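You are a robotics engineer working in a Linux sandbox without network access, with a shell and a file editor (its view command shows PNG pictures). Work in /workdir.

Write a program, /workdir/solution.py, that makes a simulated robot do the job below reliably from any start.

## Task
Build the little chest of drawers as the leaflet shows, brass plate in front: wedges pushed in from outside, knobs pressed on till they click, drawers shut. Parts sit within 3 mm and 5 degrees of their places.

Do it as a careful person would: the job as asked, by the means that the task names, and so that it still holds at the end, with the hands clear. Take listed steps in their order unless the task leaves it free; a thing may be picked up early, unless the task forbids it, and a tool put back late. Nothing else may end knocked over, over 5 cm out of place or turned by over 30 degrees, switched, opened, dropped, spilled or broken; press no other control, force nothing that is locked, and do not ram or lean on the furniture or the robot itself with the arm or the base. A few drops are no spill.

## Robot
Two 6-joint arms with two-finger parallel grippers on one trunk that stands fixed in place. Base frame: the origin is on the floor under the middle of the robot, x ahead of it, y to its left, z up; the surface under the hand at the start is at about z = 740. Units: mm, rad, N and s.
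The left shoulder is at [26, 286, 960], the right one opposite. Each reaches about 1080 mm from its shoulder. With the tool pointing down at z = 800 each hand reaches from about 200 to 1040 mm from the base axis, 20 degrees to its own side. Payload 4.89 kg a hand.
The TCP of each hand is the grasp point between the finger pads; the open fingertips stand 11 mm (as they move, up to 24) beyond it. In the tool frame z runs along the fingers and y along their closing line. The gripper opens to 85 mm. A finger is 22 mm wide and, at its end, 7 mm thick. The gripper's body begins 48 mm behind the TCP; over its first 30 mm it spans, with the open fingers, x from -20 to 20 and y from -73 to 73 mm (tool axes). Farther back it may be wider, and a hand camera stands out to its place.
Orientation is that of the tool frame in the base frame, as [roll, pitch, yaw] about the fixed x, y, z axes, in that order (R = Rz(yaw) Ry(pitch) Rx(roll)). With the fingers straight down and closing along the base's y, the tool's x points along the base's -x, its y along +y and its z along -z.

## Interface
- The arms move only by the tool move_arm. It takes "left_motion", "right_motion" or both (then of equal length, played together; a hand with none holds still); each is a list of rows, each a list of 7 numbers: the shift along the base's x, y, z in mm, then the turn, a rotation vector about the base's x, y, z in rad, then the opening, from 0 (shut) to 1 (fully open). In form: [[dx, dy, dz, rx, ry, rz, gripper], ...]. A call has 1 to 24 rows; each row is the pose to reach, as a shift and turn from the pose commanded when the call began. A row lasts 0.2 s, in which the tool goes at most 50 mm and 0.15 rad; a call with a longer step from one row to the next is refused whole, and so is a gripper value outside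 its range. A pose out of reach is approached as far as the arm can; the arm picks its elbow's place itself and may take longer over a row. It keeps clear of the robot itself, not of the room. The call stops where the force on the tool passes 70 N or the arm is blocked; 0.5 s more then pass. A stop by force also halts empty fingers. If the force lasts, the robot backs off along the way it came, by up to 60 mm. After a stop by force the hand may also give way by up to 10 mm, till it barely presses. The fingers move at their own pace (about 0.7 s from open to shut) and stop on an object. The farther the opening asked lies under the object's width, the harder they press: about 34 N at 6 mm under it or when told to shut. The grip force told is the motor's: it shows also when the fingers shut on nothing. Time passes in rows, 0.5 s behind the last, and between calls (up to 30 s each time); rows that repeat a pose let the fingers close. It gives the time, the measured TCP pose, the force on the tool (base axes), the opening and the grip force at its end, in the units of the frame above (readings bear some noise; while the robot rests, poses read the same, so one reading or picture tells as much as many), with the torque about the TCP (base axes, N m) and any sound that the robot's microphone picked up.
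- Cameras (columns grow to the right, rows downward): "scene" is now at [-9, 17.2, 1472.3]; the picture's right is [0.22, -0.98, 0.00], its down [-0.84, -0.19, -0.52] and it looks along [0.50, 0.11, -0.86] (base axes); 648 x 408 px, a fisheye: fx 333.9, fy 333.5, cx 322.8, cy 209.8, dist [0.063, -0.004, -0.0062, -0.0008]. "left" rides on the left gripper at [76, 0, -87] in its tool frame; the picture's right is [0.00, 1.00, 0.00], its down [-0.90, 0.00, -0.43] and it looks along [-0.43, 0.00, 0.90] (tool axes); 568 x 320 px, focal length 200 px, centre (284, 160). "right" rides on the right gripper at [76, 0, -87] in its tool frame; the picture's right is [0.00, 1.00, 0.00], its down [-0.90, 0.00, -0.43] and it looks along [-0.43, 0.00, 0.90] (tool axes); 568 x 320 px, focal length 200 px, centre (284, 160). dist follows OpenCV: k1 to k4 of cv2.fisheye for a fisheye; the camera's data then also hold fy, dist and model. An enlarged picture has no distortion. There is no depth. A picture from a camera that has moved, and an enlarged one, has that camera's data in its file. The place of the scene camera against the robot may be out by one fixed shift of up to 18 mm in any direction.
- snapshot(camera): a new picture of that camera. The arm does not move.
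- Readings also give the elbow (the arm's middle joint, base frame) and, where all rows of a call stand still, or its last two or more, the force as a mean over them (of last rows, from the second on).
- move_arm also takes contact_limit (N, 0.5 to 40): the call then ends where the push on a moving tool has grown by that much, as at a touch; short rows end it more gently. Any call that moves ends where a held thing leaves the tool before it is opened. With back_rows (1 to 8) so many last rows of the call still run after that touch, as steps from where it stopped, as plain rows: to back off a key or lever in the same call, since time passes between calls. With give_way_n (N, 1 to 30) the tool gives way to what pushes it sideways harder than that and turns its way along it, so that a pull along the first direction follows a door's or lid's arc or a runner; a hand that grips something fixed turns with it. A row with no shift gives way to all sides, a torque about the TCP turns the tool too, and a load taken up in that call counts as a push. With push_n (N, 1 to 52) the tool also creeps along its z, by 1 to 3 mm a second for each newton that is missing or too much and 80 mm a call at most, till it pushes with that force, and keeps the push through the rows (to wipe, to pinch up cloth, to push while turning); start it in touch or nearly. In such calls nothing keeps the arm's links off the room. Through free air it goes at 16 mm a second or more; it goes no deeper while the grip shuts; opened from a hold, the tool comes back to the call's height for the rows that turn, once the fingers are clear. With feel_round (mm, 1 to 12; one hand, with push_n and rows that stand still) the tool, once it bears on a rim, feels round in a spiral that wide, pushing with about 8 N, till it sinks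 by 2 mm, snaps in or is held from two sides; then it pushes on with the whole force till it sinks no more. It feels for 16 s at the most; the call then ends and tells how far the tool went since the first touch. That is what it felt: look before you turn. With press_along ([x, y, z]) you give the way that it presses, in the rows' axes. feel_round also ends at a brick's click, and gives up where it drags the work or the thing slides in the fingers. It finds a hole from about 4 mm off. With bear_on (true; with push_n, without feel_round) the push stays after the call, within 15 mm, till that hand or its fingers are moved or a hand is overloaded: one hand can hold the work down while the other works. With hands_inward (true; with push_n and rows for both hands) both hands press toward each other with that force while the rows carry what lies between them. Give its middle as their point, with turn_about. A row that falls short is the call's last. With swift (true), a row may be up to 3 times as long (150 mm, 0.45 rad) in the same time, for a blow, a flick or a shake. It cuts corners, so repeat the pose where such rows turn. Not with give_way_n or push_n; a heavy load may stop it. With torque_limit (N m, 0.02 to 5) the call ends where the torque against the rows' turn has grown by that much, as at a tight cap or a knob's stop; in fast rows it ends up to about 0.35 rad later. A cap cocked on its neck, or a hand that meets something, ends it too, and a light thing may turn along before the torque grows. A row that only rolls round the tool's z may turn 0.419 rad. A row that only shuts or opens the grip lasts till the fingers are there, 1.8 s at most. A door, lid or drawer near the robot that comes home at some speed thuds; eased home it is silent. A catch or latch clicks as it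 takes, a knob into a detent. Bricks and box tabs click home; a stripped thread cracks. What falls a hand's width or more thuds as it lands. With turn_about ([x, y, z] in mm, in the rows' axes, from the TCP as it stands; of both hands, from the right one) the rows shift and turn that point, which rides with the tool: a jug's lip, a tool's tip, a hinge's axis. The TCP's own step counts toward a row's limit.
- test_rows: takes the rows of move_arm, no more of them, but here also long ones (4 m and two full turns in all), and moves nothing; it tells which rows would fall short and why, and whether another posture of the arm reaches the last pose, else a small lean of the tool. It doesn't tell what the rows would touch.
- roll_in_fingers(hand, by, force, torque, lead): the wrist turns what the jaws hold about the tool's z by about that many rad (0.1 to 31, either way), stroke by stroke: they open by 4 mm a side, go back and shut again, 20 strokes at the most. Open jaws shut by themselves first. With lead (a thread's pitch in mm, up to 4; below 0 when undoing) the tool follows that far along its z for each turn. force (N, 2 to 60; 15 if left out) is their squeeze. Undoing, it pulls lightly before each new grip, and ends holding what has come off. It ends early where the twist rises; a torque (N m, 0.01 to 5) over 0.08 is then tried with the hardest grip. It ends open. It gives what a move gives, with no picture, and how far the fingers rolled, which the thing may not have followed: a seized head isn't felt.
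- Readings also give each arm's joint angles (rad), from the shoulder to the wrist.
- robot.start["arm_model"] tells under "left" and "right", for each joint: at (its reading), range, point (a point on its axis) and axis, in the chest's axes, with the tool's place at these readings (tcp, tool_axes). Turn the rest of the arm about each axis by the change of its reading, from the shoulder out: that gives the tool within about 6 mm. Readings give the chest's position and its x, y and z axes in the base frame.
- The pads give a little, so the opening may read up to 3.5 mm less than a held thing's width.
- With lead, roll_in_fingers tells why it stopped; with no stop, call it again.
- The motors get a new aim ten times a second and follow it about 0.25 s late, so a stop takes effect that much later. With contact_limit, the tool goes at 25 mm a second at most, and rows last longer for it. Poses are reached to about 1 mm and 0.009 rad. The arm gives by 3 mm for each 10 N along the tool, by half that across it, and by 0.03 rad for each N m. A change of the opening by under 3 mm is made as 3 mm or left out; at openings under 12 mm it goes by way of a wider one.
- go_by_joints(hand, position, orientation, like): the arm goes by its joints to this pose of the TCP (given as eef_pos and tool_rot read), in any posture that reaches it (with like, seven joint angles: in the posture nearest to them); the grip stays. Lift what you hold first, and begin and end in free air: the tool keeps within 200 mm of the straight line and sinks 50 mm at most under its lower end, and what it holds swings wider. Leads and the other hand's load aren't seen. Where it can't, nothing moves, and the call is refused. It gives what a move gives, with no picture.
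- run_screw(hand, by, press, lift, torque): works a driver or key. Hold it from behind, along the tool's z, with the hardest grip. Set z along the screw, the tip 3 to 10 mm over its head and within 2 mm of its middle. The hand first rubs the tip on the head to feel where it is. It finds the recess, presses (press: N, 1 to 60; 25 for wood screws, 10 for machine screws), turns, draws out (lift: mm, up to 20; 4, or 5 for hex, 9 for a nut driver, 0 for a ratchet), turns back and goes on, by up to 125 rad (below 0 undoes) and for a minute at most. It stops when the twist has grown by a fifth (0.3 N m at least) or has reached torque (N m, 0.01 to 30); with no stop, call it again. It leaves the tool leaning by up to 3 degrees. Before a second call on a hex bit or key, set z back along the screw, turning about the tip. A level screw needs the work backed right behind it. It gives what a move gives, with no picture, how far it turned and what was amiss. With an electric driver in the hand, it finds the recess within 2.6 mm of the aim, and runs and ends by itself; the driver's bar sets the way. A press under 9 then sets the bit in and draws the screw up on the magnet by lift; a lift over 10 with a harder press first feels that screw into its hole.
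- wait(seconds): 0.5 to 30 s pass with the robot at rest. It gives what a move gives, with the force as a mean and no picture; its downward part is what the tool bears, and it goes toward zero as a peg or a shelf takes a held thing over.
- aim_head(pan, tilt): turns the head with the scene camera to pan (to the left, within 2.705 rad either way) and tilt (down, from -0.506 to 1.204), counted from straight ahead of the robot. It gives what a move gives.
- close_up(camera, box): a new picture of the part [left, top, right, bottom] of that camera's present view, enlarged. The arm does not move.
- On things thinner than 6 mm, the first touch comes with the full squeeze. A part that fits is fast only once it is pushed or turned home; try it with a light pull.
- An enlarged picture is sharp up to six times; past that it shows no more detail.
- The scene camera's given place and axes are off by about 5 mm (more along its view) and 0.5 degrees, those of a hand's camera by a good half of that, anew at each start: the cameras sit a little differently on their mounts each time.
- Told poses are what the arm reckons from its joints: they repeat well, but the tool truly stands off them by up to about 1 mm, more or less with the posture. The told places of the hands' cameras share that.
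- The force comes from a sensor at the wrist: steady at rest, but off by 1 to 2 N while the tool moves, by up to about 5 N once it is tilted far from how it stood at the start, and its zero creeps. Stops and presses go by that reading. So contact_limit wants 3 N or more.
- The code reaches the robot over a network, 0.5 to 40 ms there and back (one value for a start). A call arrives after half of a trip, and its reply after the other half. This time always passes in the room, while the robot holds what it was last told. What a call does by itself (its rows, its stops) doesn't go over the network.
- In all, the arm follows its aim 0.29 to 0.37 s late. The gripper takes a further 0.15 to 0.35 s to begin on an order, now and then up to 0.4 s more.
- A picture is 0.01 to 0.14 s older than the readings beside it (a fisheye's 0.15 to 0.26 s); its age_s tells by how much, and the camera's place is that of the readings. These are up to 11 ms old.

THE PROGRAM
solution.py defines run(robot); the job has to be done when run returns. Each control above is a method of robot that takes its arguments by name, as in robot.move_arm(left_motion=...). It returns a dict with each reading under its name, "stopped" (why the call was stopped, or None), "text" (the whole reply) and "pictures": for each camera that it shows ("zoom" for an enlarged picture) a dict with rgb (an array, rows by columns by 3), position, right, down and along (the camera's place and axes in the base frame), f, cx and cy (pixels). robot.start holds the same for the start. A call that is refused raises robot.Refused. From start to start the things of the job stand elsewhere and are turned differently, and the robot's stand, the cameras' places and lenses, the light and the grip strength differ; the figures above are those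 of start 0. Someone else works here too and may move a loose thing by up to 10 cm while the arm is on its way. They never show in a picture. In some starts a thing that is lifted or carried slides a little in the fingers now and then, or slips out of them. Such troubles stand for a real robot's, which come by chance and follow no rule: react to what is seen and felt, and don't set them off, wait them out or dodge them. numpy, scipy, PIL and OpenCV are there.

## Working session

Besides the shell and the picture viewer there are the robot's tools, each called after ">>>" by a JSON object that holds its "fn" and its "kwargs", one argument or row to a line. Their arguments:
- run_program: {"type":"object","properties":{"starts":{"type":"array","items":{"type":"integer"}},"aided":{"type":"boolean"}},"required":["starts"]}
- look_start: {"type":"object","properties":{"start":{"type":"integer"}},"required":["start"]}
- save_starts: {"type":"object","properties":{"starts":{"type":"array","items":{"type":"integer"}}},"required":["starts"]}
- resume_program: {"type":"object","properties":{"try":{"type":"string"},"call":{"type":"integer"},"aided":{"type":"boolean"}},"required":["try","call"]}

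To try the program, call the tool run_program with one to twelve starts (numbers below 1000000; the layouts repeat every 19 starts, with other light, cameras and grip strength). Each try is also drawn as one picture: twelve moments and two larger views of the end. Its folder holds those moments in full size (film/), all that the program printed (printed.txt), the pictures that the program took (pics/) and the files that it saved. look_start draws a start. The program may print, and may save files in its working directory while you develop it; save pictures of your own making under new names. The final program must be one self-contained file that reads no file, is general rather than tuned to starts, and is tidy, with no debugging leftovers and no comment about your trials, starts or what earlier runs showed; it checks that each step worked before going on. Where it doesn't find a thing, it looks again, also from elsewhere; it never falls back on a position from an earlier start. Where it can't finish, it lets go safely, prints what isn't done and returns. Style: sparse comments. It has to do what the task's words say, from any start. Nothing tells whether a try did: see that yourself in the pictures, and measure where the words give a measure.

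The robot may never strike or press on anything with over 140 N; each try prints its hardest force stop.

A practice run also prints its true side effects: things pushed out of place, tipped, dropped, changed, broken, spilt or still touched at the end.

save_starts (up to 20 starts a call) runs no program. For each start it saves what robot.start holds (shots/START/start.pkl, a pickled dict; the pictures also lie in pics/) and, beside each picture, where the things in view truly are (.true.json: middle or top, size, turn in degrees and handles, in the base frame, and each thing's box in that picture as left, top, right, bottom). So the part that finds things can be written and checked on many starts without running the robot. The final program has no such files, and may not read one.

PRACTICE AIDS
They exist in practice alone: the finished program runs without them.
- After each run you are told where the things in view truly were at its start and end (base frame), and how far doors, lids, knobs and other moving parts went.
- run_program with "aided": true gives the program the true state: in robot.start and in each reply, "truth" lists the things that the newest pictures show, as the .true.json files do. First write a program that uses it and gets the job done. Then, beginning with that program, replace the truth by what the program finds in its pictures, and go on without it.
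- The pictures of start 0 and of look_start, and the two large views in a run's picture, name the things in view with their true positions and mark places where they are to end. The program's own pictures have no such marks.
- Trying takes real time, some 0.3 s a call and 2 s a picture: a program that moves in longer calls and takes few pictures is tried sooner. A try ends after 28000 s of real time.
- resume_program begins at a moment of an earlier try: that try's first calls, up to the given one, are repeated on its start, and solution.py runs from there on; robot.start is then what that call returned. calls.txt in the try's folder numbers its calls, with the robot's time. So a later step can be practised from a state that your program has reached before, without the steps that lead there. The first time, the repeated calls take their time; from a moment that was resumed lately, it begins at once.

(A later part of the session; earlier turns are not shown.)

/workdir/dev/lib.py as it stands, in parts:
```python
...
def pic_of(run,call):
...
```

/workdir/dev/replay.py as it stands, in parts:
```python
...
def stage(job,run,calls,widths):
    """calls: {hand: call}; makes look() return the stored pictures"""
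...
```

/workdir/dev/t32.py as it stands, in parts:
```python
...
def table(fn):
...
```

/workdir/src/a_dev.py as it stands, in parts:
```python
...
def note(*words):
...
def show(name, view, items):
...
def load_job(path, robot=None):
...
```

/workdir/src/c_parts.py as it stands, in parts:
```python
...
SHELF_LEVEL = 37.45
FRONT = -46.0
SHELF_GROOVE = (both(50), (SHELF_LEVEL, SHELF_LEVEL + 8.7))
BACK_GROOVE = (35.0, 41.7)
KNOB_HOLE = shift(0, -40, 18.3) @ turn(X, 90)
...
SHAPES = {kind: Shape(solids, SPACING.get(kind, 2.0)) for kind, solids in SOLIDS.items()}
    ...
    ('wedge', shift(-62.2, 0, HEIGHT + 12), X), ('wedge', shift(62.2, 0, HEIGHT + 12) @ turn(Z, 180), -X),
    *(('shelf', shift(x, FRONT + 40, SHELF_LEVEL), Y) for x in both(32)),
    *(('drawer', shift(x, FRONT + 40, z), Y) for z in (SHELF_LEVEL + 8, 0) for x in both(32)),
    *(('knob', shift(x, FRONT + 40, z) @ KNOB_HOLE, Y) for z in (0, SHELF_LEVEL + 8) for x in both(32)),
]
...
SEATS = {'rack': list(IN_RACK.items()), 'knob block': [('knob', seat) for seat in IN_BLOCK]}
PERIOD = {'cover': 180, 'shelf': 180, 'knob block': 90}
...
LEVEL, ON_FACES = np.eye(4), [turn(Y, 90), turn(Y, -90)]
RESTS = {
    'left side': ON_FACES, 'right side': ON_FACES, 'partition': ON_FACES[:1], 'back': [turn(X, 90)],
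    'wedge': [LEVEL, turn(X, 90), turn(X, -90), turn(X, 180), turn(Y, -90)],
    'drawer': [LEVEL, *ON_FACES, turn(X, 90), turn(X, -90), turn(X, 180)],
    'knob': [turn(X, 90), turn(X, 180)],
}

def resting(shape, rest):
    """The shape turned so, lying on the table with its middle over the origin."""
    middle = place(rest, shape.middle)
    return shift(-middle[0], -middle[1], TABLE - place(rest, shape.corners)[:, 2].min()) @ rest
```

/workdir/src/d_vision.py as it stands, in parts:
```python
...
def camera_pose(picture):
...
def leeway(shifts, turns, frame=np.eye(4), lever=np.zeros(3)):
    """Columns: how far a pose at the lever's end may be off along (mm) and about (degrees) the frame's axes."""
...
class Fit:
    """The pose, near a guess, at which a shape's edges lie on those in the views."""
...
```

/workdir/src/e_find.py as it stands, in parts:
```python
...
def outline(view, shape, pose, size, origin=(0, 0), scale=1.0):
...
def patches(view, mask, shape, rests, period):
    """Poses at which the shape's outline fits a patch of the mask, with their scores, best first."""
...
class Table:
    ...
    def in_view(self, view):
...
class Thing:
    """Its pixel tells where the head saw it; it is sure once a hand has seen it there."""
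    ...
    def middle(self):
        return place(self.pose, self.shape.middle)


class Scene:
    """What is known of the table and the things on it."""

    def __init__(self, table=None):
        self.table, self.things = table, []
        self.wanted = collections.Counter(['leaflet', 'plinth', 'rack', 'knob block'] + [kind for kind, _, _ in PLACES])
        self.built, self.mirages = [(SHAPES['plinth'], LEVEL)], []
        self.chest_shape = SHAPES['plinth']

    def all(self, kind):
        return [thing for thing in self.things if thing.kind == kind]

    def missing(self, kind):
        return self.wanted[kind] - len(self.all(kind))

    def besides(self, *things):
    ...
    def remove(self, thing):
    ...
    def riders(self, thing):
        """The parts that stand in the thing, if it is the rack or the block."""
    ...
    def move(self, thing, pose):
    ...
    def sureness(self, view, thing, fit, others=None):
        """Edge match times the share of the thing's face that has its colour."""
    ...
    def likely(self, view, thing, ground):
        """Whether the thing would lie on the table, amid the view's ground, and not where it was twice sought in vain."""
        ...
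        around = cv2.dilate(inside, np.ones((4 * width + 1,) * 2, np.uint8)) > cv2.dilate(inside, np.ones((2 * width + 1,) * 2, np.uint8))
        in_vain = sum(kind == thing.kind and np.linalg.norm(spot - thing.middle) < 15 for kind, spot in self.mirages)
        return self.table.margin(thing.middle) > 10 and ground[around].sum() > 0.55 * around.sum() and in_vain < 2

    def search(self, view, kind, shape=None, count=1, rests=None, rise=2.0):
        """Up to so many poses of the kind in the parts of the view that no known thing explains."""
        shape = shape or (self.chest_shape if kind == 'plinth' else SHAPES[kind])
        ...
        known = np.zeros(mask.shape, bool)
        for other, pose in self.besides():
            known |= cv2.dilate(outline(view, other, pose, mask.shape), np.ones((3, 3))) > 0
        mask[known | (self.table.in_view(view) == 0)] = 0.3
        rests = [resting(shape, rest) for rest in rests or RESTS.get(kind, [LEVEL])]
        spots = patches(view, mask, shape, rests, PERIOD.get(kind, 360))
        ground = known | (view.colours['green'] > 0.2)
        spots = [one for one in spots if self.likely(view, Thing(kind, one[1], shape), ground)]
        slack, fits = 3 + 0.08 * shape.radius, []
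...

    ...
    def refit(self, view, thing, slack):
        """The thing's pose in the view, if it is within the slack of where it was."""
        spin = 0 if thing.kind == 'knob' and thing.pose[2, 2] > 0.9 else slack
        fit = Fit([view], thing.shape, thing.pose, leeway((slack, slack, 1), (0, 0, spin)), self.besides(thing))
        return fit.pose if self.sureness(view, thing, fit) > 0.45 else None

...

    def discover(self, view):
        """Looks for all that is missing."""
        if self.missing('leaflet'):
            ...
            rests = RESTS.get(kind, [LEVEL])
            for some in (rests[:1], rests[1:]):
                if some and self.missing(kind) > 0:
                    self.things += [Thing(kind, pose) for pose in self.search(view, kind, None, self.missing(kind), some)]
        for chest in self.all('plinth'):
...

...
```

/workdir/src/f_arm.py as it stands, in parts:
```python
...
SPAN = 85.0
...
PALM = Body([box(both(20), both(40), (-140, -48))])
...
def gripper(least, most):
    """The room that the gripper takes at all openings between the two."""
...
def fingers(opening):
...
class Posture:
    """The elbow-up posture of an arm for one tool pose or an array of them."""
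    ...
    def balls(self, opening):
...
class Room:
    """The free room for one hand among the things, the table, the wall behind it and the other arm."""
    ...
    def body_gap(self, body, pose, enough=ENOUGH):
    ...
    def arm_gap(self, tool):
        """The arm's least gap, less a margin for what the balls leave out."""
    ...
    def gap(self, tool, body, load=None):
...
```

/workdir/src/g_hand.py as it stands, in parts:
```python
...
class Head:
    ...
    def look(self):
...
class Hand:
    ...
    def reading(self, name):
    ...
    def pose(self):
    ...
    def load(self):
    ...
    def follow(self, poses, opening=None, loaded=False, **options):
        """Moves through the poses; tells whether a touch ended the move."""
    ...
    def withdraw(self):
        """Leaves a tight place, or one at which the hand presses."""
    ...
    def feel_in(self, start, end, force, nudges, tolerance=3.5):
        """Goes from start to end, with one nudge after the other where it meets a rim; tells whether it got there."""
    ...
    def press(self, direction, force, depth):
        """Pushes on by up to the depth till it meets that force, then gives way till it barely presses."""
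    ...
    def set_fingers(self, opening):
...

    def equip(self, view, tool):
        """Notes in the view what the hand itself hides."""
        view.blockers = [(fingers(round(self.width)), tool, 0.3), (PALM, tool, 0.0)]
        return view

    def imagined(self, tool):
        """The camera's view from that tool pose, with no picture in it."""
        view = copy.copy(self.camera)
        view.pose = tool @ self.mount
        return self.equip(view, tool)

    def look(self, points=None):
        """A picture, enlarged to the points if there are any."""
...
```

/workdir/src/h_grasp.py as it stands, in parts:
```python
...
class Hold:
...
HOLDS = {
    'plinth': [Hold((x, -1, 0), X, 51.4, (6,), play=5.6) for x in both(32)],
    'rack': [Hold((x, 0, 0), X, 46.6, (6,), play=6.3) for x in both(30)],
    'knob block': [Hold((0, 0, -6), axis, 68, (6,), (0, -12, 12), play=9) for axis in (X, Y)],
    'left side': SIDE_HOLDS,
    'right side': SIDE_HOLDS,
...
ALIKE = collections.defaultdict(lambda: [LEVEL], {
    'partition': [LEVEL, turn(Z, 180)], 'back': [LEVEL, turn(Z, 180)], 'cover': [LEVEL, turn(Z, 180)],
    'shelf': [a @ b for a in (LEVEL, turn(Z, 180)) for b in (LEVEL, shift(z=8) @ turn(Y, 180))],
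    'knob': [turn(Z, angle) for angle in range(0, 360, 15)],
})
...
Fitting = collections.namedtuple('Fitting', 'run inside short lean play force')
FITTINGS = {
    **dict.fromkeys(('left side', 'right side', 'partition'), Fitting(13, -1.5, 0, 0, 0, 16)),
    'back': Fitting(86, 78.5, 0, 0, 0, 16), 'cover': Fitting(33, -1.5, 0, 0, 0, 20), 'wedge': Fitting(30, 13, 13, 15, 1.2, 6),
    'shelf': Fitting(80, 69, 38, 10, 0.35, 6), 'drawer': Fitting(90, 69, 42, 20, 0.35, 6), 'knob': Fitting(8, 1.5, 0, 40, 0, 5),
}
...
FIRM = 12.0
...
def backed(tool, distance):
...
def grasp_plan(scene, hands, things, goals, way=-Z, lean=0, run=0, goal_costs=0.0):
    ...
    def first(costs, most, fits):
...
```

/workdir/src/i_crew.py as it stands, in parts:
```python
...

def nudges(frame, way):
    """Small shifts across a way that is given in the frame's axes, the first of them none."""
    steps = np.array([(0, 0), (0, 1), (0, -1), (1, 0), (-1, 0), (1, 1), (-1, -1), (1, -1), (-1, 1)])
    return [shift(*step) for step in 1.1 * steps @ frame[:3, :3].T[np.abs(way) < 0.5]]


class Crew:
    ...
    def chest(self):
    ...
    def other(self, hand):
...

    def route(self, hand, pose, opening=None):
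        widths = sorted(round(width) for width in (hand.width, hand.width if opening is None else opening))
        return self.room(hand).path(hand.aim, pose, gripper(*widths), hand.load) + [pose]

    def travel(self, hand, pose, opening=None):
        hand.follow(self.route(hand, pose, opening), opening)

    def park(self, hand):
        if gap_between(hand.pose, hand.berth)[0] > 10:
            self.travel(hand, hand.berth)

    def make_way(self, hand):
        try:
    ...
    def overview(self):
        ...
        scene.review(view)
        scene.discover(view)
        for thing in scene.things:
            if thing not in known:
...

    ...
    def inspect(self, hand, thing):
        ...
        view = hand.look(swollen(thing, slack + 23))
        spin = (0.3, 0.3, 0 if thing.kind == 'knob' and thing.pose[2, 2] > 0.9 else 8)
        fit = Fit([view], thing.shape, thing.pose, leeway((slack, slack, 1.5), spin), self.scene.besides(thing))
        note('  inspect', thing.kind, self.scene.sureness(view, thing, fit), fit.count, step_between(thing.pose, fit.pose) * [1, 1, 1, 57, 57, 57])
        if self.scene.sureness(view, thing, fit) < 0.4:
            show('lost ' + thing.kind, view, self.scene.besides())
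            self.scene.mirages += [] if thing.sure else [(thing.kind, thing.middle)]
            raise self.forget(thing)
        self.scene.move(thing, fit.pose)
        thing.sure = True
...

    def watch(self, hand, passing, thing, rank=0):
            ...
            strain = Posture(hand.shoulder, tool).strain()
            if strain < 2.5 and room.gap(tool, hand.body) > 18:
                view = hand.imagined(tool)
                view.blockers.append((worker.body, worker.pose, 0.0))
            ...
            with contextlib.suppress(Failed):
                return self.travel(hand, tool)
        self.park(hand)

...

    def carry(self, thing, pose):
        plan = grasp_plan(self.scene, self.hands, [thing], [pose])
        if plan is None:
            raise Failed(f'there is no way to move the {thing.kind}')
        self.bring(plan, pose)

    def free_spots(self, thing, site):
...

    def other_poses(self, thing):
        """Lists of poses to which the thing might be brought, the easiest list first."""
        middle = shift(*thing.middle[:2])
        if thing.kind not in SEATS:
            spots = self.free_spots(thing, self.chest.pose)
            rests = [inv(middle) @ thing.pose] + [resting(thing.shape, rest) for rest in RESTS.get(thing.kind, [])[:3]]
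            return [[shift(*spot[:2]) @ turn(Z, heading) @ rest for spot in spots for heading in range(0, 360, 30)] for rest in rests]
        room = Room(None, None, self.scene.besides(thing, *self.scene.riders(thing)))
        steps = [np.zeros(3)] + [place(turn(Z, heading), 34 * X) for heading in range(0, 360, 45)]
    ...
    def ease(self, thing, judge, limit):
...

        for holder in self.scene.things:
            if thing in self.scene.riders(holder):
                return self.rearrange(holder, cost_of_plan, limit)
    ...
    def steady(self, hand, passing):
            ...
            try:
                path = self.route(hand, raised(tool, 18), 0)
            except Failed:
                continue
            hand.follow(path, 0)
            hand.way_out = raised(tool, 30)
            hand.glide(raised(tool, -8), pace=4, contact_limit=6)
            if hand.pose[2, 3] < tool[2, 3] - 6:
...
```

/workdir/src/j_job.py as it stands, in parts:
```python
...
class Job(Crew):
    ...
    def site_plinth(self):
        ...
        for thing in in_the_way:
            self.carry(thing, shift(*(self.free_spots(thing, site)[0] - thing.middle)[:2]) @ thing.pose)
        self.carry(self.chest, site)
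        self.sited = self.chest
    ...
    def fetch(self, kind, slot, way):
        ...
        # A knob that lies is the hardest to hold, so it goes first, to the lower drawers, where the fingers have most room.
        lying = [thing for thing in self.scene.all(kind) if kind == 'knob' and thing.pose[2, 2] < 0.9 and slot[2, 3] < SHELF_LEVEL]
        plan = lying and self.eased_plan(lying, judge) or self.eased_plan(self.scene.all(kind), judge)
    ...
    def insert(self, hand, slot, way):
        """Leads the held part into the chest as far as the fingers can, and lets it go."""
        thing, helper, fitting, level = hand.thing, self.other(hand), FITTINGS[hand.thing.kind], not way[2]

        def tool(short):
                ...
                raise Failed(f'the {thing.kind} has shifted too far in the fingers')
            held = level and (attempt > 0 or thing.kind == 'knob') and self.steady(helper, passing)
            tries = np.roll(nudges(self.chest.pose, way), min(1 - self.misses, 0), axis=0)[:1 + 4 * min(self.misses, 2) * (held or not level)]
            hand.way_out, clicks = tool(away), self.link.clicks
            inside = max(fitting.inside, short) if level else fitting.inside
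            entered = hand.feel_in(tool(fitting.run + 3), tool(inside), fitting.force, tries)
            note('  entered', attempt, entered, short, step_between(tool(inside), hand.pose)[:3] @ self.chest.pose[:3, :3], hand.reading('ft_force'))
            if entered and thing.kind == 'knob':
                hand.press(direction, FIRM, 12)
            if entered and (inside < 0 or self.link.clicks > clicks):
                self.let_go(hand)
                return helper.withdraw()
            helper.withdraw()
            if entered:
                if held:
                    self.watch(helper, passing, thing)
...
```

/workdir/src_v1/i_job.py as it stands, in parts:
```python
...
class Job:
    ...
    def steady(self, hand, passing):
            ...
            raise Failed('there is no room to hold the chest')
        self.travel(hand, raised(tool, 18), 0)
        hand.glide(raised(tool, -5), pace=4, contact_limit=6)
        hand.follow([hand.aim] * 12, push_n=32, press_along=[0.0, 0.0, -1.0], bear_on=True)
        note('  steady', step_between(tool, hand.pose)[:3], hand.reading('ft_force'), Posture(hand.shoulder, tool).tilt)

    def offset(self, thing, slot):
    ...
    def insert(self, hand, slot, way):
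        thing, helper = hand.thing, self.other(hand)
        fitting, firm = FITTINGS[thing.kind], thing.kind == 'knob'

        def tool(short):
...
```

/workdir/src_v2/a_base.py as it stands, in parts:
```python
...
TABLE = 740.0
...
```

View /workdir/pics/m.png

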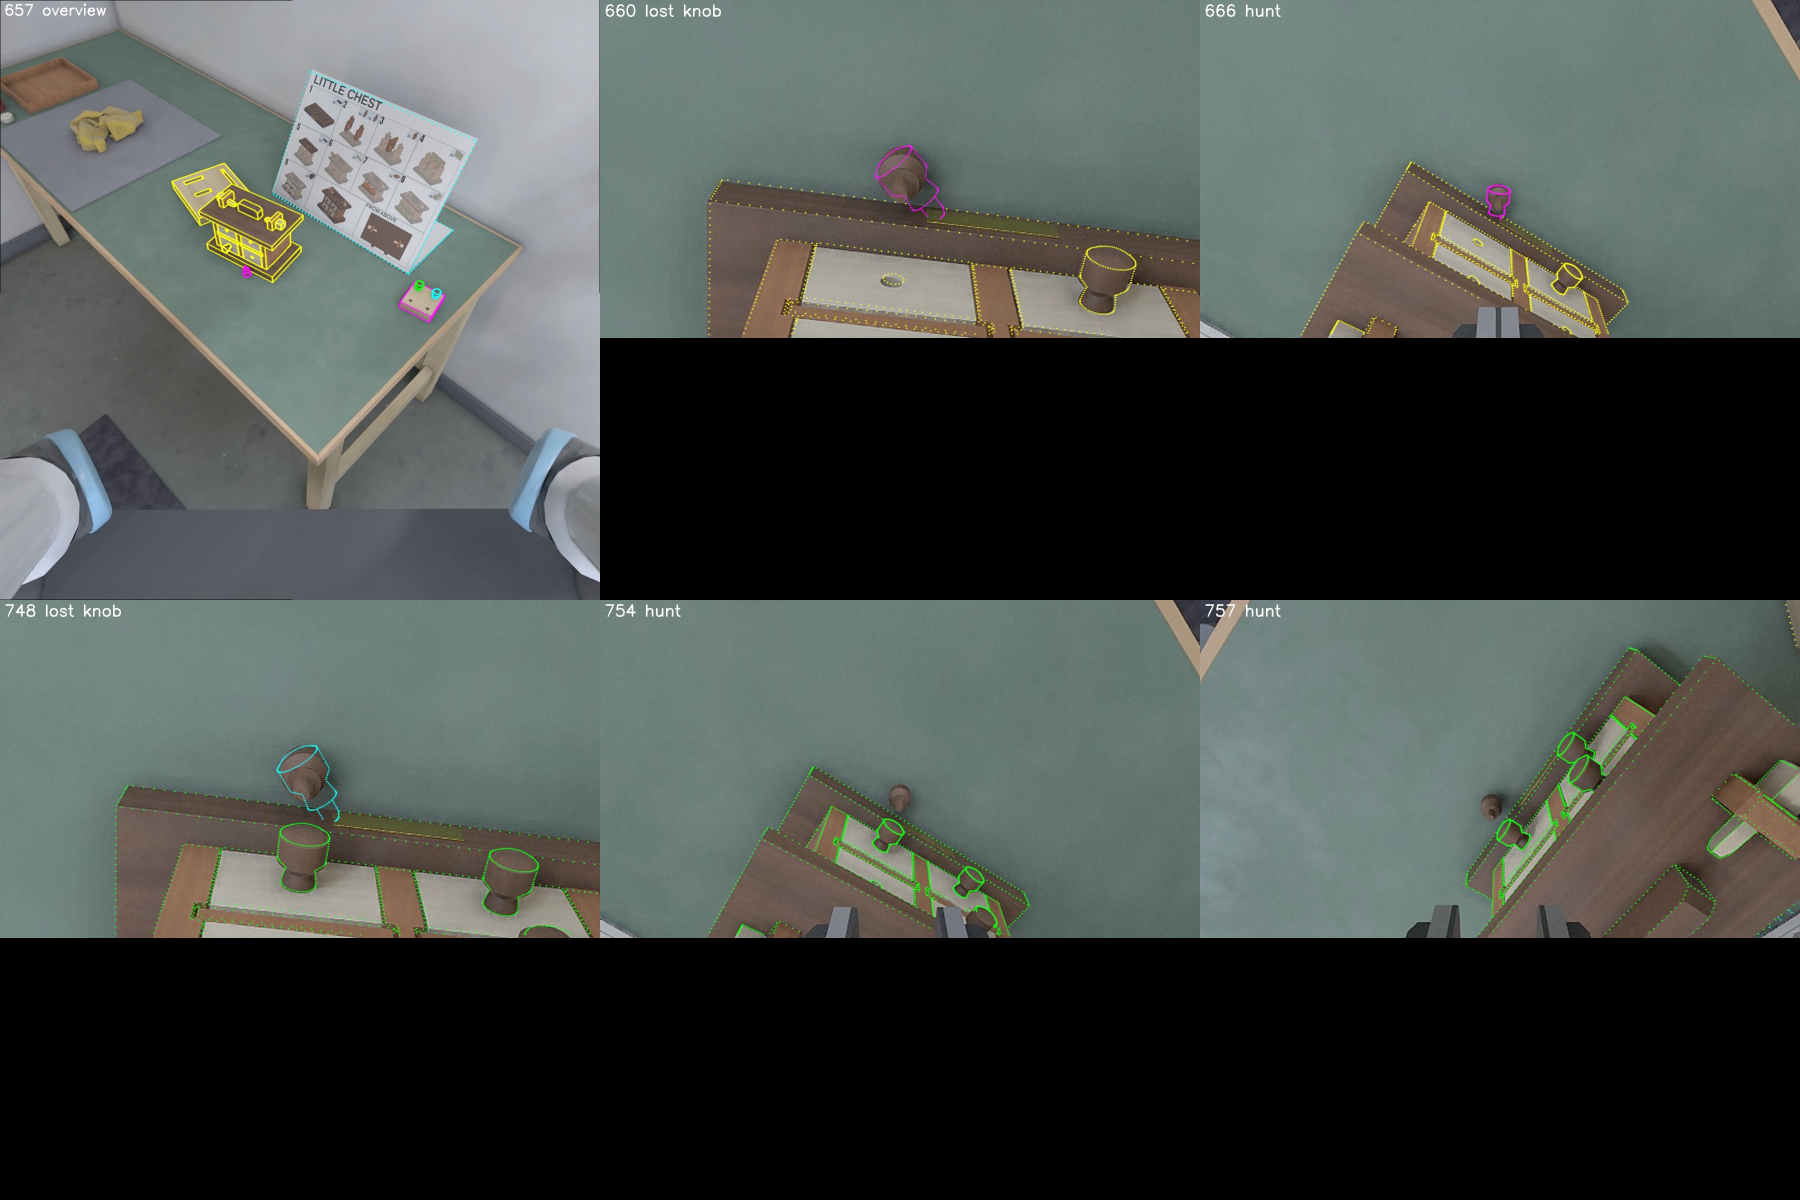

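```bash
cd /workdir; cp -r src src_v3; python3 - <<'E'
import sys; sys.path.insert(0,'dev'); from sub import sub
# parts
sub('c_', """    *(('drawer', shift(x, FRONT + 40, z), Y) for z in (SHELF_LEVEL + 8, 0) for x in both(32)),
    *(('knob', shift(x, FRONT + 40, z) @ KNOB_HOLE, Y) for z in (0, SHELF_LEVEL + 8) for x in both(32)),""",
"""    *(('drawer', shift(x, -5, z), Y) for z in (SHELF_LEVEL + 8, 0) for x in both(32)),
    *(('knob', shift(x, -5, z) @ KNOB_HOLE, Y) for z in (0, SHELF_LEVEL + 8) for x in both(32)),""")
sub('c_', "shift(x, FRONT + 40, SHELF_LEVEL)", "shift(x, -6, SHELF_LEVEL)")
sub('c_', "FRONT = -46.0\n", "")
sub('c_', "'knob': [turn(X, 90), turn(X, 180)],", "'knob': [turn(X, 90), turn(X, 77), turn(X, 180)],")
sub('c_', '''def resting(shape, rest):
    """The shape turned so, lying on the table with its middle over the origin."""
    middle = place(rest, shape.middle)
    return shift(-middle[0], -middle[1], TABLE - place(rest, shape.corners)[:, 2].min()) @ rest''',
'''def resting(shape, rest, level=TABLE):
    """The shape turned so, lying at that level with its middle over the origin."""
    middle = place(rest, shape.middle)
    return shift(-middle[0], -middle[1], level - place(rest, shape.corners)[:, 2].min()) @ rest''')
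# finding
sub('e_', '''        return place(self.pose, self.shape.middle)


class Scene''', '''        return place(self.pose, self.shape.middle)

    @property
    def spins(self):
        """Whether it looks the same however it is turned about the vertical."""
        return self.kind == 'knob' and abs(self.pose[2, 2]) > 0.9

    def rockings(self):
        """Its pose, or both of those in which a knob may lie there, the nearer one first."""
        if self.kind != 'knob' or self.spins:
            return [self.pose]
        axis, pitch = unit(np.cross(self.pose[:3, 2], Z)), np.degrees(np.arcsin(self.pose[2, 2]))
        level = place(self.pose, self.shape.corners)[:, 2].min()
        return [shift(*self.middle[:2]) @ resting(self.shape, turn(axis, angle) @ self.pose, level if level > TABLE + 10 else TABLE)
                for angle in sorted((-pitch, 13 - pitch), key=abs)]


class Scene''')
sub('e_', "in_vain = sum(kind == thing.kind and np.linalg.norm(spot - thing.middle) < 15 for kind, spot in self.mirages)",
"""in_vain = sum(other.kind == thing.kind and np.linalg.norm(other.middle - thing.middle) < 15
                      and other.pose[2, :3] @ thing.pose[2, :3] > 0.99 for other in self.mirages)""")
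sub('e_', '''    def search(self, view, kind, shape=None, count=1, rests=None, rise=2.0):
        """Up to so many poses of the kind in the parts of the view that no known thing explains."""''',
'''    def search(self, view, kind, shape=None, count=1, rests=None, rise=2.0, upon=None):
        """Up to so many poses of the kind, on the table or upon a thing, where nothing known explains the view."""''')
sub('e_', '''        for other, pose in self.besides():
            known |= cv2.dilate(outline(view, other, pose, mask.shape), np.ones((3, 3))) > 0
        mask[known | (self.table.in_view(view) == 0)] = 0.3
        rests = [resting(shape, rest) for rest in rests or RESTS.get(kind, [LEVEL])]
        spots = patches(view, mask, shape, rests, PERIOD.get(kind, 360))
        ground = known | (view.colours['green'] > 0.2)
        spots = [one for one in spots if self.likely(view, Thing(kind, one[1], shape), ground)]''',
'''        for other, pose in self.besides(upon):
            known |= cv2.dilate(outline(view, other, pose, mask.shape), np.ones((3, 3))) > 0
        top = outline(view, upon.shape, upon.pose, mask.shape) if upon else np.zeros_like(known)
        mask[known | ((cv2.dilate(top, np.ones((25, 25))) if upon else self.table.in_view(view)) == 0)] = 0.3
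        rests = [resting(shape, rest, upon.pose[2, 3] if upon else TABLE) for rest in rests or RESTS.get(kind, [LEVEL])]
        spots = patches(view, mask, shape, rests, PERIOD.get(kind, 360))
        ground = known | (top > 0) | (view.colours['green'] > 0.2)
        spots = [one for one in spots if self.likely(view, Thing(kind, one[1], shape), ground)]''')
sub('e_', '''        spin = 0 if thing.kind == 'knob' and thing.pose[2, 2] > 0.9 else slack
        fit = Fit([view], thing.shape, thing.pose, leeway((slack, slack, 1), (0, 0, spin)), self.besides(thing))''',
'''        fit = Fit([view], thing.shape, thing.pose, leeway((slack, slack, 1), (0, 0, 0 if thing.spins else slack)), self.besides(thing))''')
sub('e_', '''    def discover(self, view):
        """Looks for all that is missing."""''', '''    def discover(self, view, close=False):
        """Looks for all that is missing. Only a close view can tell which way up a small part lies."""''')
sub('e_', '''            for some in (rests[:1], rests[1:]):
                if some and self.missing(kind) > 0:
                    self.things += [Thing(kind, pose) for pose in self.search(view, kind, None, self.missing(kind), some)]''',
'''            tops = [holder for holder in self.things if holder.kind in SEATS and close and SHAPES[kind].radius < holder.shape.radius]
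            for some, upon in [(rests, top) for top in (None, *tops)] if close else ((rests[:1], None), (rests[1:], None)):
                if some and self.missing(kind) > 0:
                    self.things += [Thing(kind, pose) for pose in self.search(view, kind, None, self.missing(kind), some, upon=upon)]''')
# hand
sub('g_', '''    def equip(self, view, tool):
        """Notes in the view what the hand itself hides."""
        view.blockers = [(fingers(round(self.width)), tool, 0.3), (PALM, tool, 0.0)]
        return view

    def imagined(self, tool):
        """The camera's view from that tool pose, with no picture in it."""
        view = copy.copy(self.camera)
        view.pose = tool @ self.mount
        return self.equip(view, tool)''', '''    def equip(self, view, tool, width=None):
        """Notes in the view what the hand itself hides."""
        view.blockers = [(fingers(round(width or self.width)), tool, 0.3), (PALM, tool, 0.0)]
        return view

    def imagined(self, tool, width=None):
        """The camera's view from that tool pose, with no picture in it."""
        view = copy.copy(self.camera)
        view.pose = tool @ self.mount
        return self.equip(view, tool, width)''')
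# crew
sub('i_', '''    def route(self, hand, pose, opening=None):
        widths = sorted(round(width) for width in (hand.width, hand.width if opening is None else opening))
        return self.room(hand).path(hand.aim, pose, gripper(*widths), hand.load) + [pose]

    def travel(self, hand, pose, opening=None):
        hand.follow(self.route(hand, pose, opening), opening)
''', '''    def travel(self, hand, pose, opening=None):
        """Takes the hand to the pose; the fingers close before they set out, or open once they are there."""
        if opening is not None and opening < hand.opening:
            hand.set_fingers(opening)
        hand.follow(self.room(hand).path(hand.aim, pose, hand.body, hand.load) + [pose])
        if opening is not None and opening > hand.opening:
            hand.set_fingers(opening)
''')
sub('i_', '''            try:
                path = self.route(hand, raised(tool, 18), 0)
            except Failed:
                continue
            hand.follow(path, 0)
''', '''            try:
                self.travel(hand, raised(tool, 18), 0)
            except Failed:
                continue
''')
sub('i_', '''            if strain < 2.5 and room.gap(tool, hand.body) > 18:
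                view = hand.imagined(tool)''', '''            if strain < 2.5 and room.gap(tool, gripper(SPAN, SPAN)) > 18:
                view = hand.imagined(tool, SPAN)''')
sub('i_', "return self.travel(hand, tool)\n        self.park(hand)", "return self.travel(hand, tool, SPAN)\n        self.park(hand)")
sub('i_', "                scene.discover(view)\n                show('hunt'", "                scene.discover(view, close=True)\n                show('hunt'")
sub('i_', '''        spin = (0.3, 0.3, 0 if thing.kind == 'knob' and thing.pose[2, 2] > 0.9 else 8)
        fit = Fit([view], thing.shape, thing.pose, leeway((slack, slack, 1.5), spin), self.scene.besides(thing))
        note('  inspect', thing.kind, self.scene.sureness(view, thing, fit), fit.count, step_between(thing.pose, fit.pose) * [1, 1, 1, 57, 57, 57])
        if self.scene.sureness(view, thing, fit) < 0.4:
            show('lost ' + thing.kind, view, self.scene.besides())
            self.scene.mirages += [] if thing.sure else [(thing.kind, thing.middle)]
            raise self.forget(thing)
        self.scene.move(thing, fit.pose)''', '''        spread = leeway((slack, slack, 1.5), (0.3, 0.3, 0 if thing.spins else 8))
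        fits = [Fit([view], thing.shape, pose, spread, self.scene.besides(thing)) for pose in thing.rockings()]
        merits = [self.scene.sureness(view, thing, fit) * (1 - 0.1 * k) for k, fit in enumerate(fits)]
        fit = fits[np.argmax(merits)]
        note('  inspect', thing.kind, np.array(merits), fit.count, step_between(thing.pose, fit.pose) * [1, 1, 1, 57, 57, 57])
        if max(merits) < 0.4:
            trouble = self.forget(thing)
            self.scene.mirages += [] if thing.sure else [thing]
            if thing.shape.radius < 30:
                self.scene.discover(view, close=True)
            show('lost ' + thing.kind, view, self.scene.besides() + [(thing.shape, thing.pose)])
            raise trouble
        self.scene.move(thing, fit.pose)''')
sub('i_', '''def nudges(frame, way):
    """Small shifts across a way that is given in the frame's axes, the first of them none."""
    steps = np.array([(0, 0), (0, 1), (0, -1), (1, 0), (-1, 0), (1, 1), (-1, -1), (1, -1), (-1, 1)])
    return [shift(*step) for step in 1.1 * steps @''', '''def nudges(frame, way, size=1.1):
    """Small shifts across a way that is given in the frame's axes, the first of them none."""
    steps = np.array([(0, 0), (0, 1), (0, -1), (1, 0), (-1, 0), (1, 1), (-1, -1), (1, -1), (-1, 1)])
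    return [shift(*step) for step in size * steps @''')
sub('i_', '''    def carry(self, thing, pose):
        plan = grasp_plan(self.scene, self.hands, [thing], [pose])
        if plan is None:
            raise Failed(f'there is no way to move the {thing.kind}')
        self.bring(plan, pose)
''', '''    def carry(self, thing, poses):
        plan = grasp_plan(self.scene, self.hands, [thing], poses)
        if plan is None:
            raise Failed(f'there is no way to move the {thing.kind}')
        self.bring(plan, poses[plan.goal])
''')
sub('i_', '''    def other_poses(self, thing):
        """Lists of poses to which the thing might be brought, the easiest list first."""
        middle = shift(*thing.middle[:2])
        if thing.kind not in SEATS:
            spots = self.free_spots(thing, self.chest.pose)
            rests = [inv(middle) @ thing.pose] + [resting(thing.shape, rest) for rest in RESTS.get(thing.kind, [])[:3]]
            return [[shift(*spot[:2]) @ turn(Z, heading) @ rest for spot in spots for heading in range(0, 360, 30)] for rest in rests]
''', '''    def laid_out(self, thing, rest, level=TABLE):
        """Poses of the thing, turned so, at free spots and with all headings."""
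        return [shift(*spot[:2]) @ turn(Z, heading) @ resting(thing.shape, rest, level)
                for spot in self.free_spots(thing, self.chest.pose) for heading in range(0, 360, 30)]

    def other_poses(self, thing):
        """Lists of poses to which the thing might be brought, the easiest list first."""
        middle = shift(*thing.middle[:2])
        if thing.kind not in SEATS:
            return [self.laid_out(thing, rest) for rest in [thing.pose] + RESTS.get(thing.kind, [])[:3]]
''')
sub('i_', '''        for holder in self.scene.things:
            if thing in self.scene.riders(holder):''', '''        if thing.spins and thing.pose[2, 2] < 0:
            # No grip turns a knob from its head onto its side, so it is set down at a slant and tips over.
            self.carry(thing, self.laid_out(thing, turn(X, 115), TABLE + 5))
            return True
        for holder in self.scene.things:
            if thing in self.scene.riders(holder):''')
# job
sub('j_', "self.carry(thing, shift(*(self.free_spots(thing, site)[0] - thing.middle)[:2]) @ thing.pose)\n        self.carry(self.chest, site)",
"self.carry(thing, [shift(*(self.free_spots(thing, site)[0] - thing.middle)[:2]) @ thing.pose])\n        self.carry(self.chest, [site])")
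sub('j_', "if kind == 'knob' and thing.pose[2, 2] < 0.9 and slot[2, 3] < SHELF_LEVEL]", "if kind == 'knob' and not thing.spins and slot[2, 3] < SHELF_LEVEL]")
sub('j_', '''            held = level and (attempt > 0 or thing.kind == 'knob') and self.steady(helper, passing)
            tries = np.roll(nudges(self.chest.pose, way), min(1 - self.misses, 0), axis=0)[:1 + 4 * min(self.misses, 2) * (held or not level)]
            hand.way_out, clicks = tool(away), self.link.clicks
            inside = max(fitting.inside, short) if level else fitting.inside
            entered = hand.feel_in(tool(fitting.run + 3), tool(inside), fitting.force, tries)
            note('  entered', attempt, entered, short, step_between(tool(inside), hand.pose)[:3] @ self.chest.pose[:3, :3], hand.reading('ft_force'))
            if entered and thing.kind == 'knob':
                hand.press(direction, FIRM, 12)
            if entered and (inside < 0 or self.link.clicks > clicks):
                self.let_go(hand)
                return helper.withdraw()
            helper.withdraw()
            if entered:
''', '''            held = level and (attempt > 0 or knob) and self.steady(helper, passing)
            tries = np.roll(nudges(self.chest.pose, way, 1.7 if knob else 1.1), min(1 - self.misses, 0), axis=0)
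            tries = tries[:1 + 4 * min(self.misses, 2) * (held or not level)]
            hand.way_out, clicks = tool(away), self.link.clicks
            inside = max(fitting.inside, short) if level else fitting.inside
            entered = hand.feel_in(tool(fitting.run + 3), tool(inside), fitting.force, tries, 2.0 if knob else 3.5)
            note('  entered', attempt, entered, short, step_between(tool(inside), hand.pose)[:3] @ self.chest.pose[:3, :3], hand.reading('ft_force'))
            if entered and knob:
                hand.press(direction, FIRM + 3 * min(self.misses, 2), 12)
            if self.link.clicks > clicks if knob else entered and inside < 0:
                self.let_go(hand)
                return helper.withdraw()
            helper.withdraw()
            if entered and not knob:
''')
sub('j_', '''        thing, helper, fitting, level = hand.thing, self.other(hand), FITTINGS[hand.thing.kind], not way[2]
''', '''        thing, helper = hand.thing, self.other(hand)
        fitting, level, knob = FITTINGS[thing.kind], not way[2], thing.kind == 'knob'
''')
sub('j_', '"""Leads the held part into the chest as far as the fingers can, and lets it go."""', '"""Leads the held part into the chest as far as the fingers can, and lets it go; a knob only once it has clicked."""')
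sub('h_', "'knob': Fitting(8, 1.5, 0, 40, 0, 5)", "'knob': Fitting(8, 2, 0, 40, 0, 5)")
E
grep -n 'route\|FRONT\|mirages' src/*.py dev/fake.py | cut -c1-140; cat dev/fake.py
```

```text
src/e_find.py:143:        self.built, self.mirages = [(SHAPES['plinth'], LEVEL)], []
src/e_find.py:202:                      and other.pose[2, :3] @ thing.pose[2, :3] > 0.99 for other in self.mirages)
src/i_crew.py:193:            self.scene.mirages += [] if thing.sure else [thing]
# kinematic stand-in: exact moves, perfect vision
import sys,os
sys.path.insert(0,os.path.dirname(__file__))
import lib
from lib import *
lib.show=lambda *a:None
VERB=os.environ.get('V')
LOG=[]
def quiet(*w):
    if VERB or (isinstance(w[0],str) and any(k in w[0] for k in ('NO STEADY','rearr','SETBACK','site'))): print('   ',*[round(float(x),2) if isinstance(x,(float,np.floating)) else x for x in w],flush=True)
    if w[0]=='take': LOG.append(f'{w[1][:5]}:{w[2][0]}{w[3]:.1f}')
    if w[0]=='  watch': LOG.append(f'w{w[1]}')
    if w[0]=='  steady': LOG.append(f's{w[3]:.0f}')
    if w[0]=='  pushed': LOG.append(f'p{w[1][0]}')
lib.note=quiet
lib.checkpoint=lambda job:LOG.append('|')
class Robot:
    class Refused(Exception): pass
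    def __init__(s,n):
        s.start=pickle.load(open(f'/workdir/shots/{n}/start.pkl','rb')); s.r={k:v for k,v in s.start.items() if k!='pictures'}; s.rows=0; s.calls=0
    def wait(s,seconds): return dict(s.r,text='',stopped=None)
    def move_arm(s,left_motion=None,right_motion=None,**o):
        n='left' if left_motion else 'right'; rows=np.array(left_motion or right_motion); hand=[h for h in s.job.hands if h.name==n][0]
        assert len(rows)<=24
        prev=np.eye(4)
        for r in rows:
            p=moved(np.eye(4),r[:6]); d,a=gap_between(prev,p); prev=p
            if d>50 or rad(a)>.15: raise s.Refused(f'step {d} {a}')
        s.rows+=len(rows); s.calls+=1
        P=moved(hand.aim,rows[-1,:6]); text=''
        fn=sys._getframe(3).f_code.co_name,sys._getframe(4).f_code.co_name
        if 'contact_limit' in o and fn[1]=='steady': P=raised(P,7)
        if 'contact_limit' in o and fn[1]=='feel_in' and len(rows)>1 and np.allclose(rows[-1],rows[-2]) and abs(rows[-1,2])>.9*np.linalg.norm(rows[-1,:3]): P=raised(P,1.5)
        if 'contact_limit' in o and fn[1]=='press':
            P=moved(hand.aim,rows[-1,:6]*(1.5 if hand.thing else 3)/12); text='heard: snap' if hand.thing else ''
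        w=rows[-1,6]*85
        if hand.hold is not None and w<hand.hold.width and (hand.thing or fn[1]=='grasp'): w=hand.hold.width
        s.r[n+'_eef_pos']=P[:3,3].tolist(); s.r[n+'_tool_rot']=Rotation.from_matrix(P[:3,:3]).as_euler('xyz').tolist(); s.r[n+'_grip_width']=w
        return dict(s.r,text=text,stopped='as much as was asked' if 'contact_limit' in o and gap_between(P,moved(hand.aim,rows[-1,:6]))[0]>.1 else None)
class Fake(Job):
    def overview(s):
        s.park_both()
        if s.scene.table is None:
            table,things,off=pickle.load(open(f'/workdir/data/scene{s.n}.pkl','rb'))
            s.scene.table=table; table.pose=shift(*off[:2])@table.pose; s.scene.things=[Thing(k,shift(*off)@p) for k,p in things]
            s.scene.clutter=lambda v:np.zeros((0,3))
        return []
    def calibrate(s,hand):
        s.make_way(hand); k=0
        for aside,tilt,distance in ((0,5,290),(-95,15,230),(0,30,220),(95,15,230)):
            tool=s.viewpoint(hand,s.chest.middle,heading_of(s.chest.middle-hand.shoulder)+aside,tilt,distance)
            if tool is not None: s.travel(hand,tool); k+=1
        LOG.append(f'cal{k}'); hand.lens=LEVEL
    def inspect(s,hand,thing): thing.sure=True
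    def measure(s,hand,thing,*a): return True
    def hunt(s): pass
    def look_in_chest(s,*a): pass
if __name__=='__main__':
  for n in map(int,sys.argv[1:]):
    t=time.time(); LOG.clear(); r=Robot(n); j=r.job=Fake(r); j.n=n
    print('=====',n); j.build(); print(' '.join(LOG)); print('rows',r.rows,'calls',r.calls,'cpu',round(time.time()-t),flush=True)
```

```bash
cd /workdir; python3 - <<'E'
import sys; sys.path.insert(0,'dev'); from sub import sub
sub('j_', "if kind == 'knob' and not thing.spins and slot[2, 3] < SHELF_LEVEL]", "if kind == 'knob' and thing.pose[2, 2] < 0.9 and slot[2, 3] < SHELF_LEVEL]")
E
cat > dev/t34.py <<'E'
import sys; sys.path.insert(0,'dev')
from lib import *
job=load_job('runs/020_start71/state241.pkl')
th=job.scene.all('cover')[0]
hold=HOLDS['cover'][0]
hand=job.hands[0]; other=job.other(hand)
room=Room(hand,job.scene.table,job.scene.besides(),Posture(other.shoulder,other.berth).balls(SPAN))
for g,c in zip(hold.grips,hold.costs):
    tool=th.pose@g; p=Posture(hand.shoulder,tool)
    if p.tilt<41 and p.possible and p.roll>0:
        print(hand.name,round(c,1),round(float(p.tilt)),'spare',p.spare.round(),'roll',p.roll.round(),'gaps',*[np.round([room.body_gap(hold.body,q),room.arm_gap(q)],1) for q in (tool,backed(tool,45),raised(tool,30),raised(tool,70))])
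hand=job.hands[1]; other=job.other(hand)
for b in [other.berth,shift(100,0,0)@other.berth,shift(200,0,0)@other.berth,shift(100,100,0)@other.berth,shift(0,150,0)@other.berth,shift(0,0,200)@other.berth,shift(200,0,150)@other.berth,shift(200,-200,150)@other.berth]:
    room=Room(hand,job.scene.table,job.scene.besides(),Posture(other.shoulder,b).balls(SPAN))
    print(b[:3,3],[[round(min(room.arm_gap(shift(x,y,z)@pointing(45)) for z in (762,830,900))) for y in (250,300,350)] for x in (240,260,290)])
E
timeout 500 python3 dev/t34.py
```

```text
left 0.0 20 spare 643.0 roll 71.0 gaps [ 0.3 -4.8] [20.   8.7] [6.3 6.9] [20.  22.8]
left 0.6 20 spare 641.0 roll 71.0 gaps [ 1.6 -2. ] [20.  11.5] [8.4 6.8] [20.  22.7]
left 1.2 20 spare 639.0 roll 71.0 gaps [1.6 0.8] [20.  14.3] [10.6  6.7] [20.  22.6]
left 0.0 25 spare 627.0 roll 66.0 gaps [-0.2 -7.4] [18.7  5.8] [5.7 6.6] [20.  22.7]
left 0.6 25 spare 625.0 roll 66.0 gaps [ 1.6 -4.7] [20.   8.6] [7.8 6.5] [20.  22.6]
left 1.2 25 spare 623.0 roll 65.0 gaps [ 1.6 -2. ] [20.  11.3] [9.7 6.4] [20.  22.5]
left 0.0 30 spare 611.0 roll 61.0 gaps [ -0.2 -10.5] [17.5  4.6] [5.4 6.4] [20.  22.7]
left 0.6 30 spare 609.0 roll 61.0 gaps [ 1.4 -7.9] [20.  5.] [7.2 6.3] [20.  22.5]
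left 1.2 30 spare 607.0 roll 60.0 gaps [ 1.6 -5.3] [20.   7.6] [9.2 6.2] [20.  22.4]
left 0.0 35 spare 594.0 roll 56.0 gaps [ -1.  -12.2] [16.5  4.1] [4.8 6.2] [20.  22.6]
left 0.6 35 spare 592.0 roll 56.0 gaps [  1.  -11.7] [19.5  4. ] [6.5 6. ] [20.  22.5]
left 1.2 35 spare 589.0 roll 55.0 gaps [ 1.6 -9.2] [20.   3.9] [8.6 5.9] [20.  22.3]
left 0.0 40 spare 576.0 roll 51.0 gaps [ -0.6 -12.7] [15.4  3.7] [4.6 5.9] [20.  22.6]
left 0.6 40 spare 574.0 roll 51.0 gaps [  0.4 -12.8] [18.4  3.5] [6.1 5.8] [20.  22.4]
left 1.2 40 spare 572.0 roll 51.0 gaps [  1.6 -13. ] [20.   3.4] [7.8 5.6] [20.  22.3]
[ 360.  450. 1100.] [[-27, -26, -51], [-8, -12, -33], [13, 11, -5]]
[ 460.  450. 1100.] [[-15, -20, -37], [5, -4, -18], [13, 13, 11]]
[ 560.  450. 1100.] [[-15, -16, -29], [5, 2, -10], [13, 13, 13]]
[ 460.  550. 1100.] [[-33, -36, -56], [-14, -17, -40], [13, 7, -12]]
[ 360.  600. 1100.] [[-37, -66, -69], [-24, -46, -53], [0, -17, -26]]
[ 360.  450. 1300.] [[-27, -26, -51], [-8, -12, -33], [13, 11, -5]]
[ 560.  450. 1250.] [[-15, -17, -31], [5, 0, -11], [13, 13, 13]]
[ 560.  250. 1250.] [[-15, -15, -15], [5, 5, 5], [13, 13, 13]]
```

```bash
cd /workdir; python3 - <<'E'
import sys; sys.path.insert(0,'dev'); from sub import sub
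sub('f_', "box((-300, 180), both(560), (0, 800))", "box((-300, 166), both(560), (0, 800))")
E
sed -i "s/def discover(self, view):/def discover(self, view, close=False):/" dev/fake.py
cat > dev/t34.py <<'E'
import sys; sys.path.insert(0,'dev')
from replay import *
job=load_job('runs/020_start71/state241.pkl')
th=job.scene.all('cover')[0]; kind,slot,way=job.steps[0]
fitting=FITTINGS[kind]; direction=job.chest.pose[:3,:3]@way
goals=[job.chest.pose@slot@a for a in ALIKE[kind]]
p0=th.pose.copy()
for x in (240,260,290):
  row=[]
  for y in (200,250,283,320,350,400):
    th.pose=p0.copy(); th.pose[:2,3]=x,y
    plan=grasp_plan(job.scene,job.hands,[th],goals,direction,0,fitting.run)
    row.append(f'{plan.hand.name} {plan.cost:.1f} t{Posture(plan.hand.shoulder,th.pose@plan.alike@plan.grip).tilt:.0f}' if plan else '-')
  print(x,row)
# fallen knobs
for run,state,calls in (('020_start68',666,(660,666)),('020_start68',833,(748,754,757)),('020_start69',646,(638,646)),('020_start69',756,(724,745,756,761))):
    for call in calls:
        job=load_job(f'runs/{run}/state{state}.pkl'); job.scene.mirages=[]
        for k in job.scene.all('knob'):
            if k.pose[2,2]<.9 and not(run.endswith('69') and state==756 and k.pose[2,2]<-.9): job.scene.things.remove(k)
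        p=pic_of(run,call); tp,poses=pickle.load(open(glob.glob(f'runs/{run}/seen/{call:04d}*.pkl')[0],'rb'))
        hand=min(job.hands,key=lambda h:np.abs(camera_pose(p)@h.lens-tp).sum())
        stage(job,run,{hand:call},{hand:20}); view=hand.look(np.array([(600,0,740.)]))
        old=list(job.scene.things); t=time.time(); job.scene.discover(view,close=True)
        new=[k for k in job.scene.things if k not in old]
        print(run,call,[(k.kind,k.middle.round(1),round(k.pose[2,2],2),[round(job.scene.sureness(view,k,Fit([view],k.shape,q,leeway((3,3,1),(0,0,8)))),2) for q in k.rockings()]) for k in new],round(time.time()-t,1))
        if new and new[0].pose[2,2]<-.9 and call in(666,646):
            k=new[0]; plan=grasp_plan(job.scene,job.hands,[k],(ps:=job.laid_out(k,turn(X,115),TABLE+5)))
            print('  topple',plan and (plan.cost,plan.hand.name,Posture(plan.hand.shoulder,k.pose@plan.alike@plan.grip).tilt,Posture(plan.hand.shoulder,ps[plan.goal]@plan.grip).tilt))
E
timeout 500 python3 dev/t34.py
```

```text
240 ['right 0.8 t0', 'left 5.2 t15', '-', '-', '-', '-']
260 ['right 0.2 t0', 'right 0.2 t0', 'right 2.1 t25', 'right 3.1 t25', 'right 2.8 t20', 'left 8.7 t50']
290 ['right 0.2 t0', 'right 0.2 t0', 'right 0.2 t0', 'right 0.2 t0', 'right 0.3 t0', 'right 1.3 t15']
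020_start68 660 [('knob', array([659.3, 126.2, 753.8]), np.float64(-1.0), [np.float64(0.65)])] 1.7
020_start68 666 [('knob', array([659.7, 125.8, 753. ]), np.float64(-1.0), [np.float64(0.63)])] 1.7
  topple (np.float64(5.91358632601666), 'left', np.float64(19.99999999999986), np.float64(45.00000000000001))
020_start68 748 [('knob', array([659.2, 125.8, 753.1]), np.float64(-1.0), [np.float64(0.68)])] 0.9
020_start68 754 [('knob', array([659.8, 125.8, 753. ]), np.float64(-1.0), [np.float64(0.61)])] 0.9
020_start68 757 [('knob', array([658.9, 126.9, 753.1]), np.float64(-1.0), [np.float64(0.75)])] 1.1
020_start69 638 [('knob', array([ 467.3, -283.6,  753. ]), np.float64(-1.0), [np.float64(0.6)])] 0.9
020_start69 646 [('knob', array([ 467.4, -283.4,  753. ]), np.float64(-1.0), [np.float64(0.65)])] 0.8
  topple (np.float64(3.4420329327351684), 'left', np.float64(35.00000000000002), np.float64(29.999999999999964))
020_start69 724 [('knob', array([666.9,  33. , 745.7]), np.float64(0.22), [np.float64(0.65), np.float64(0.49)])] 1.0
020_start69 745 [('knob', array([ 467. , -100.2,  746. ]), np.float64(0.22), [np.float64(0.59), np.float64(0.36)])] 0.8
020_start69 756 [('knob', array([ 466.3, -100.2,  745.7]), np.float64(0.22), [np.float64(0.68), np.float64(0.44)])] 1.0
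020_start69 761 [('knob', array([ 466.8, -100.8,  746.4]), np.float64(0.22), [np.float64(0.59), np.float64(0.34)])] 0.8
```

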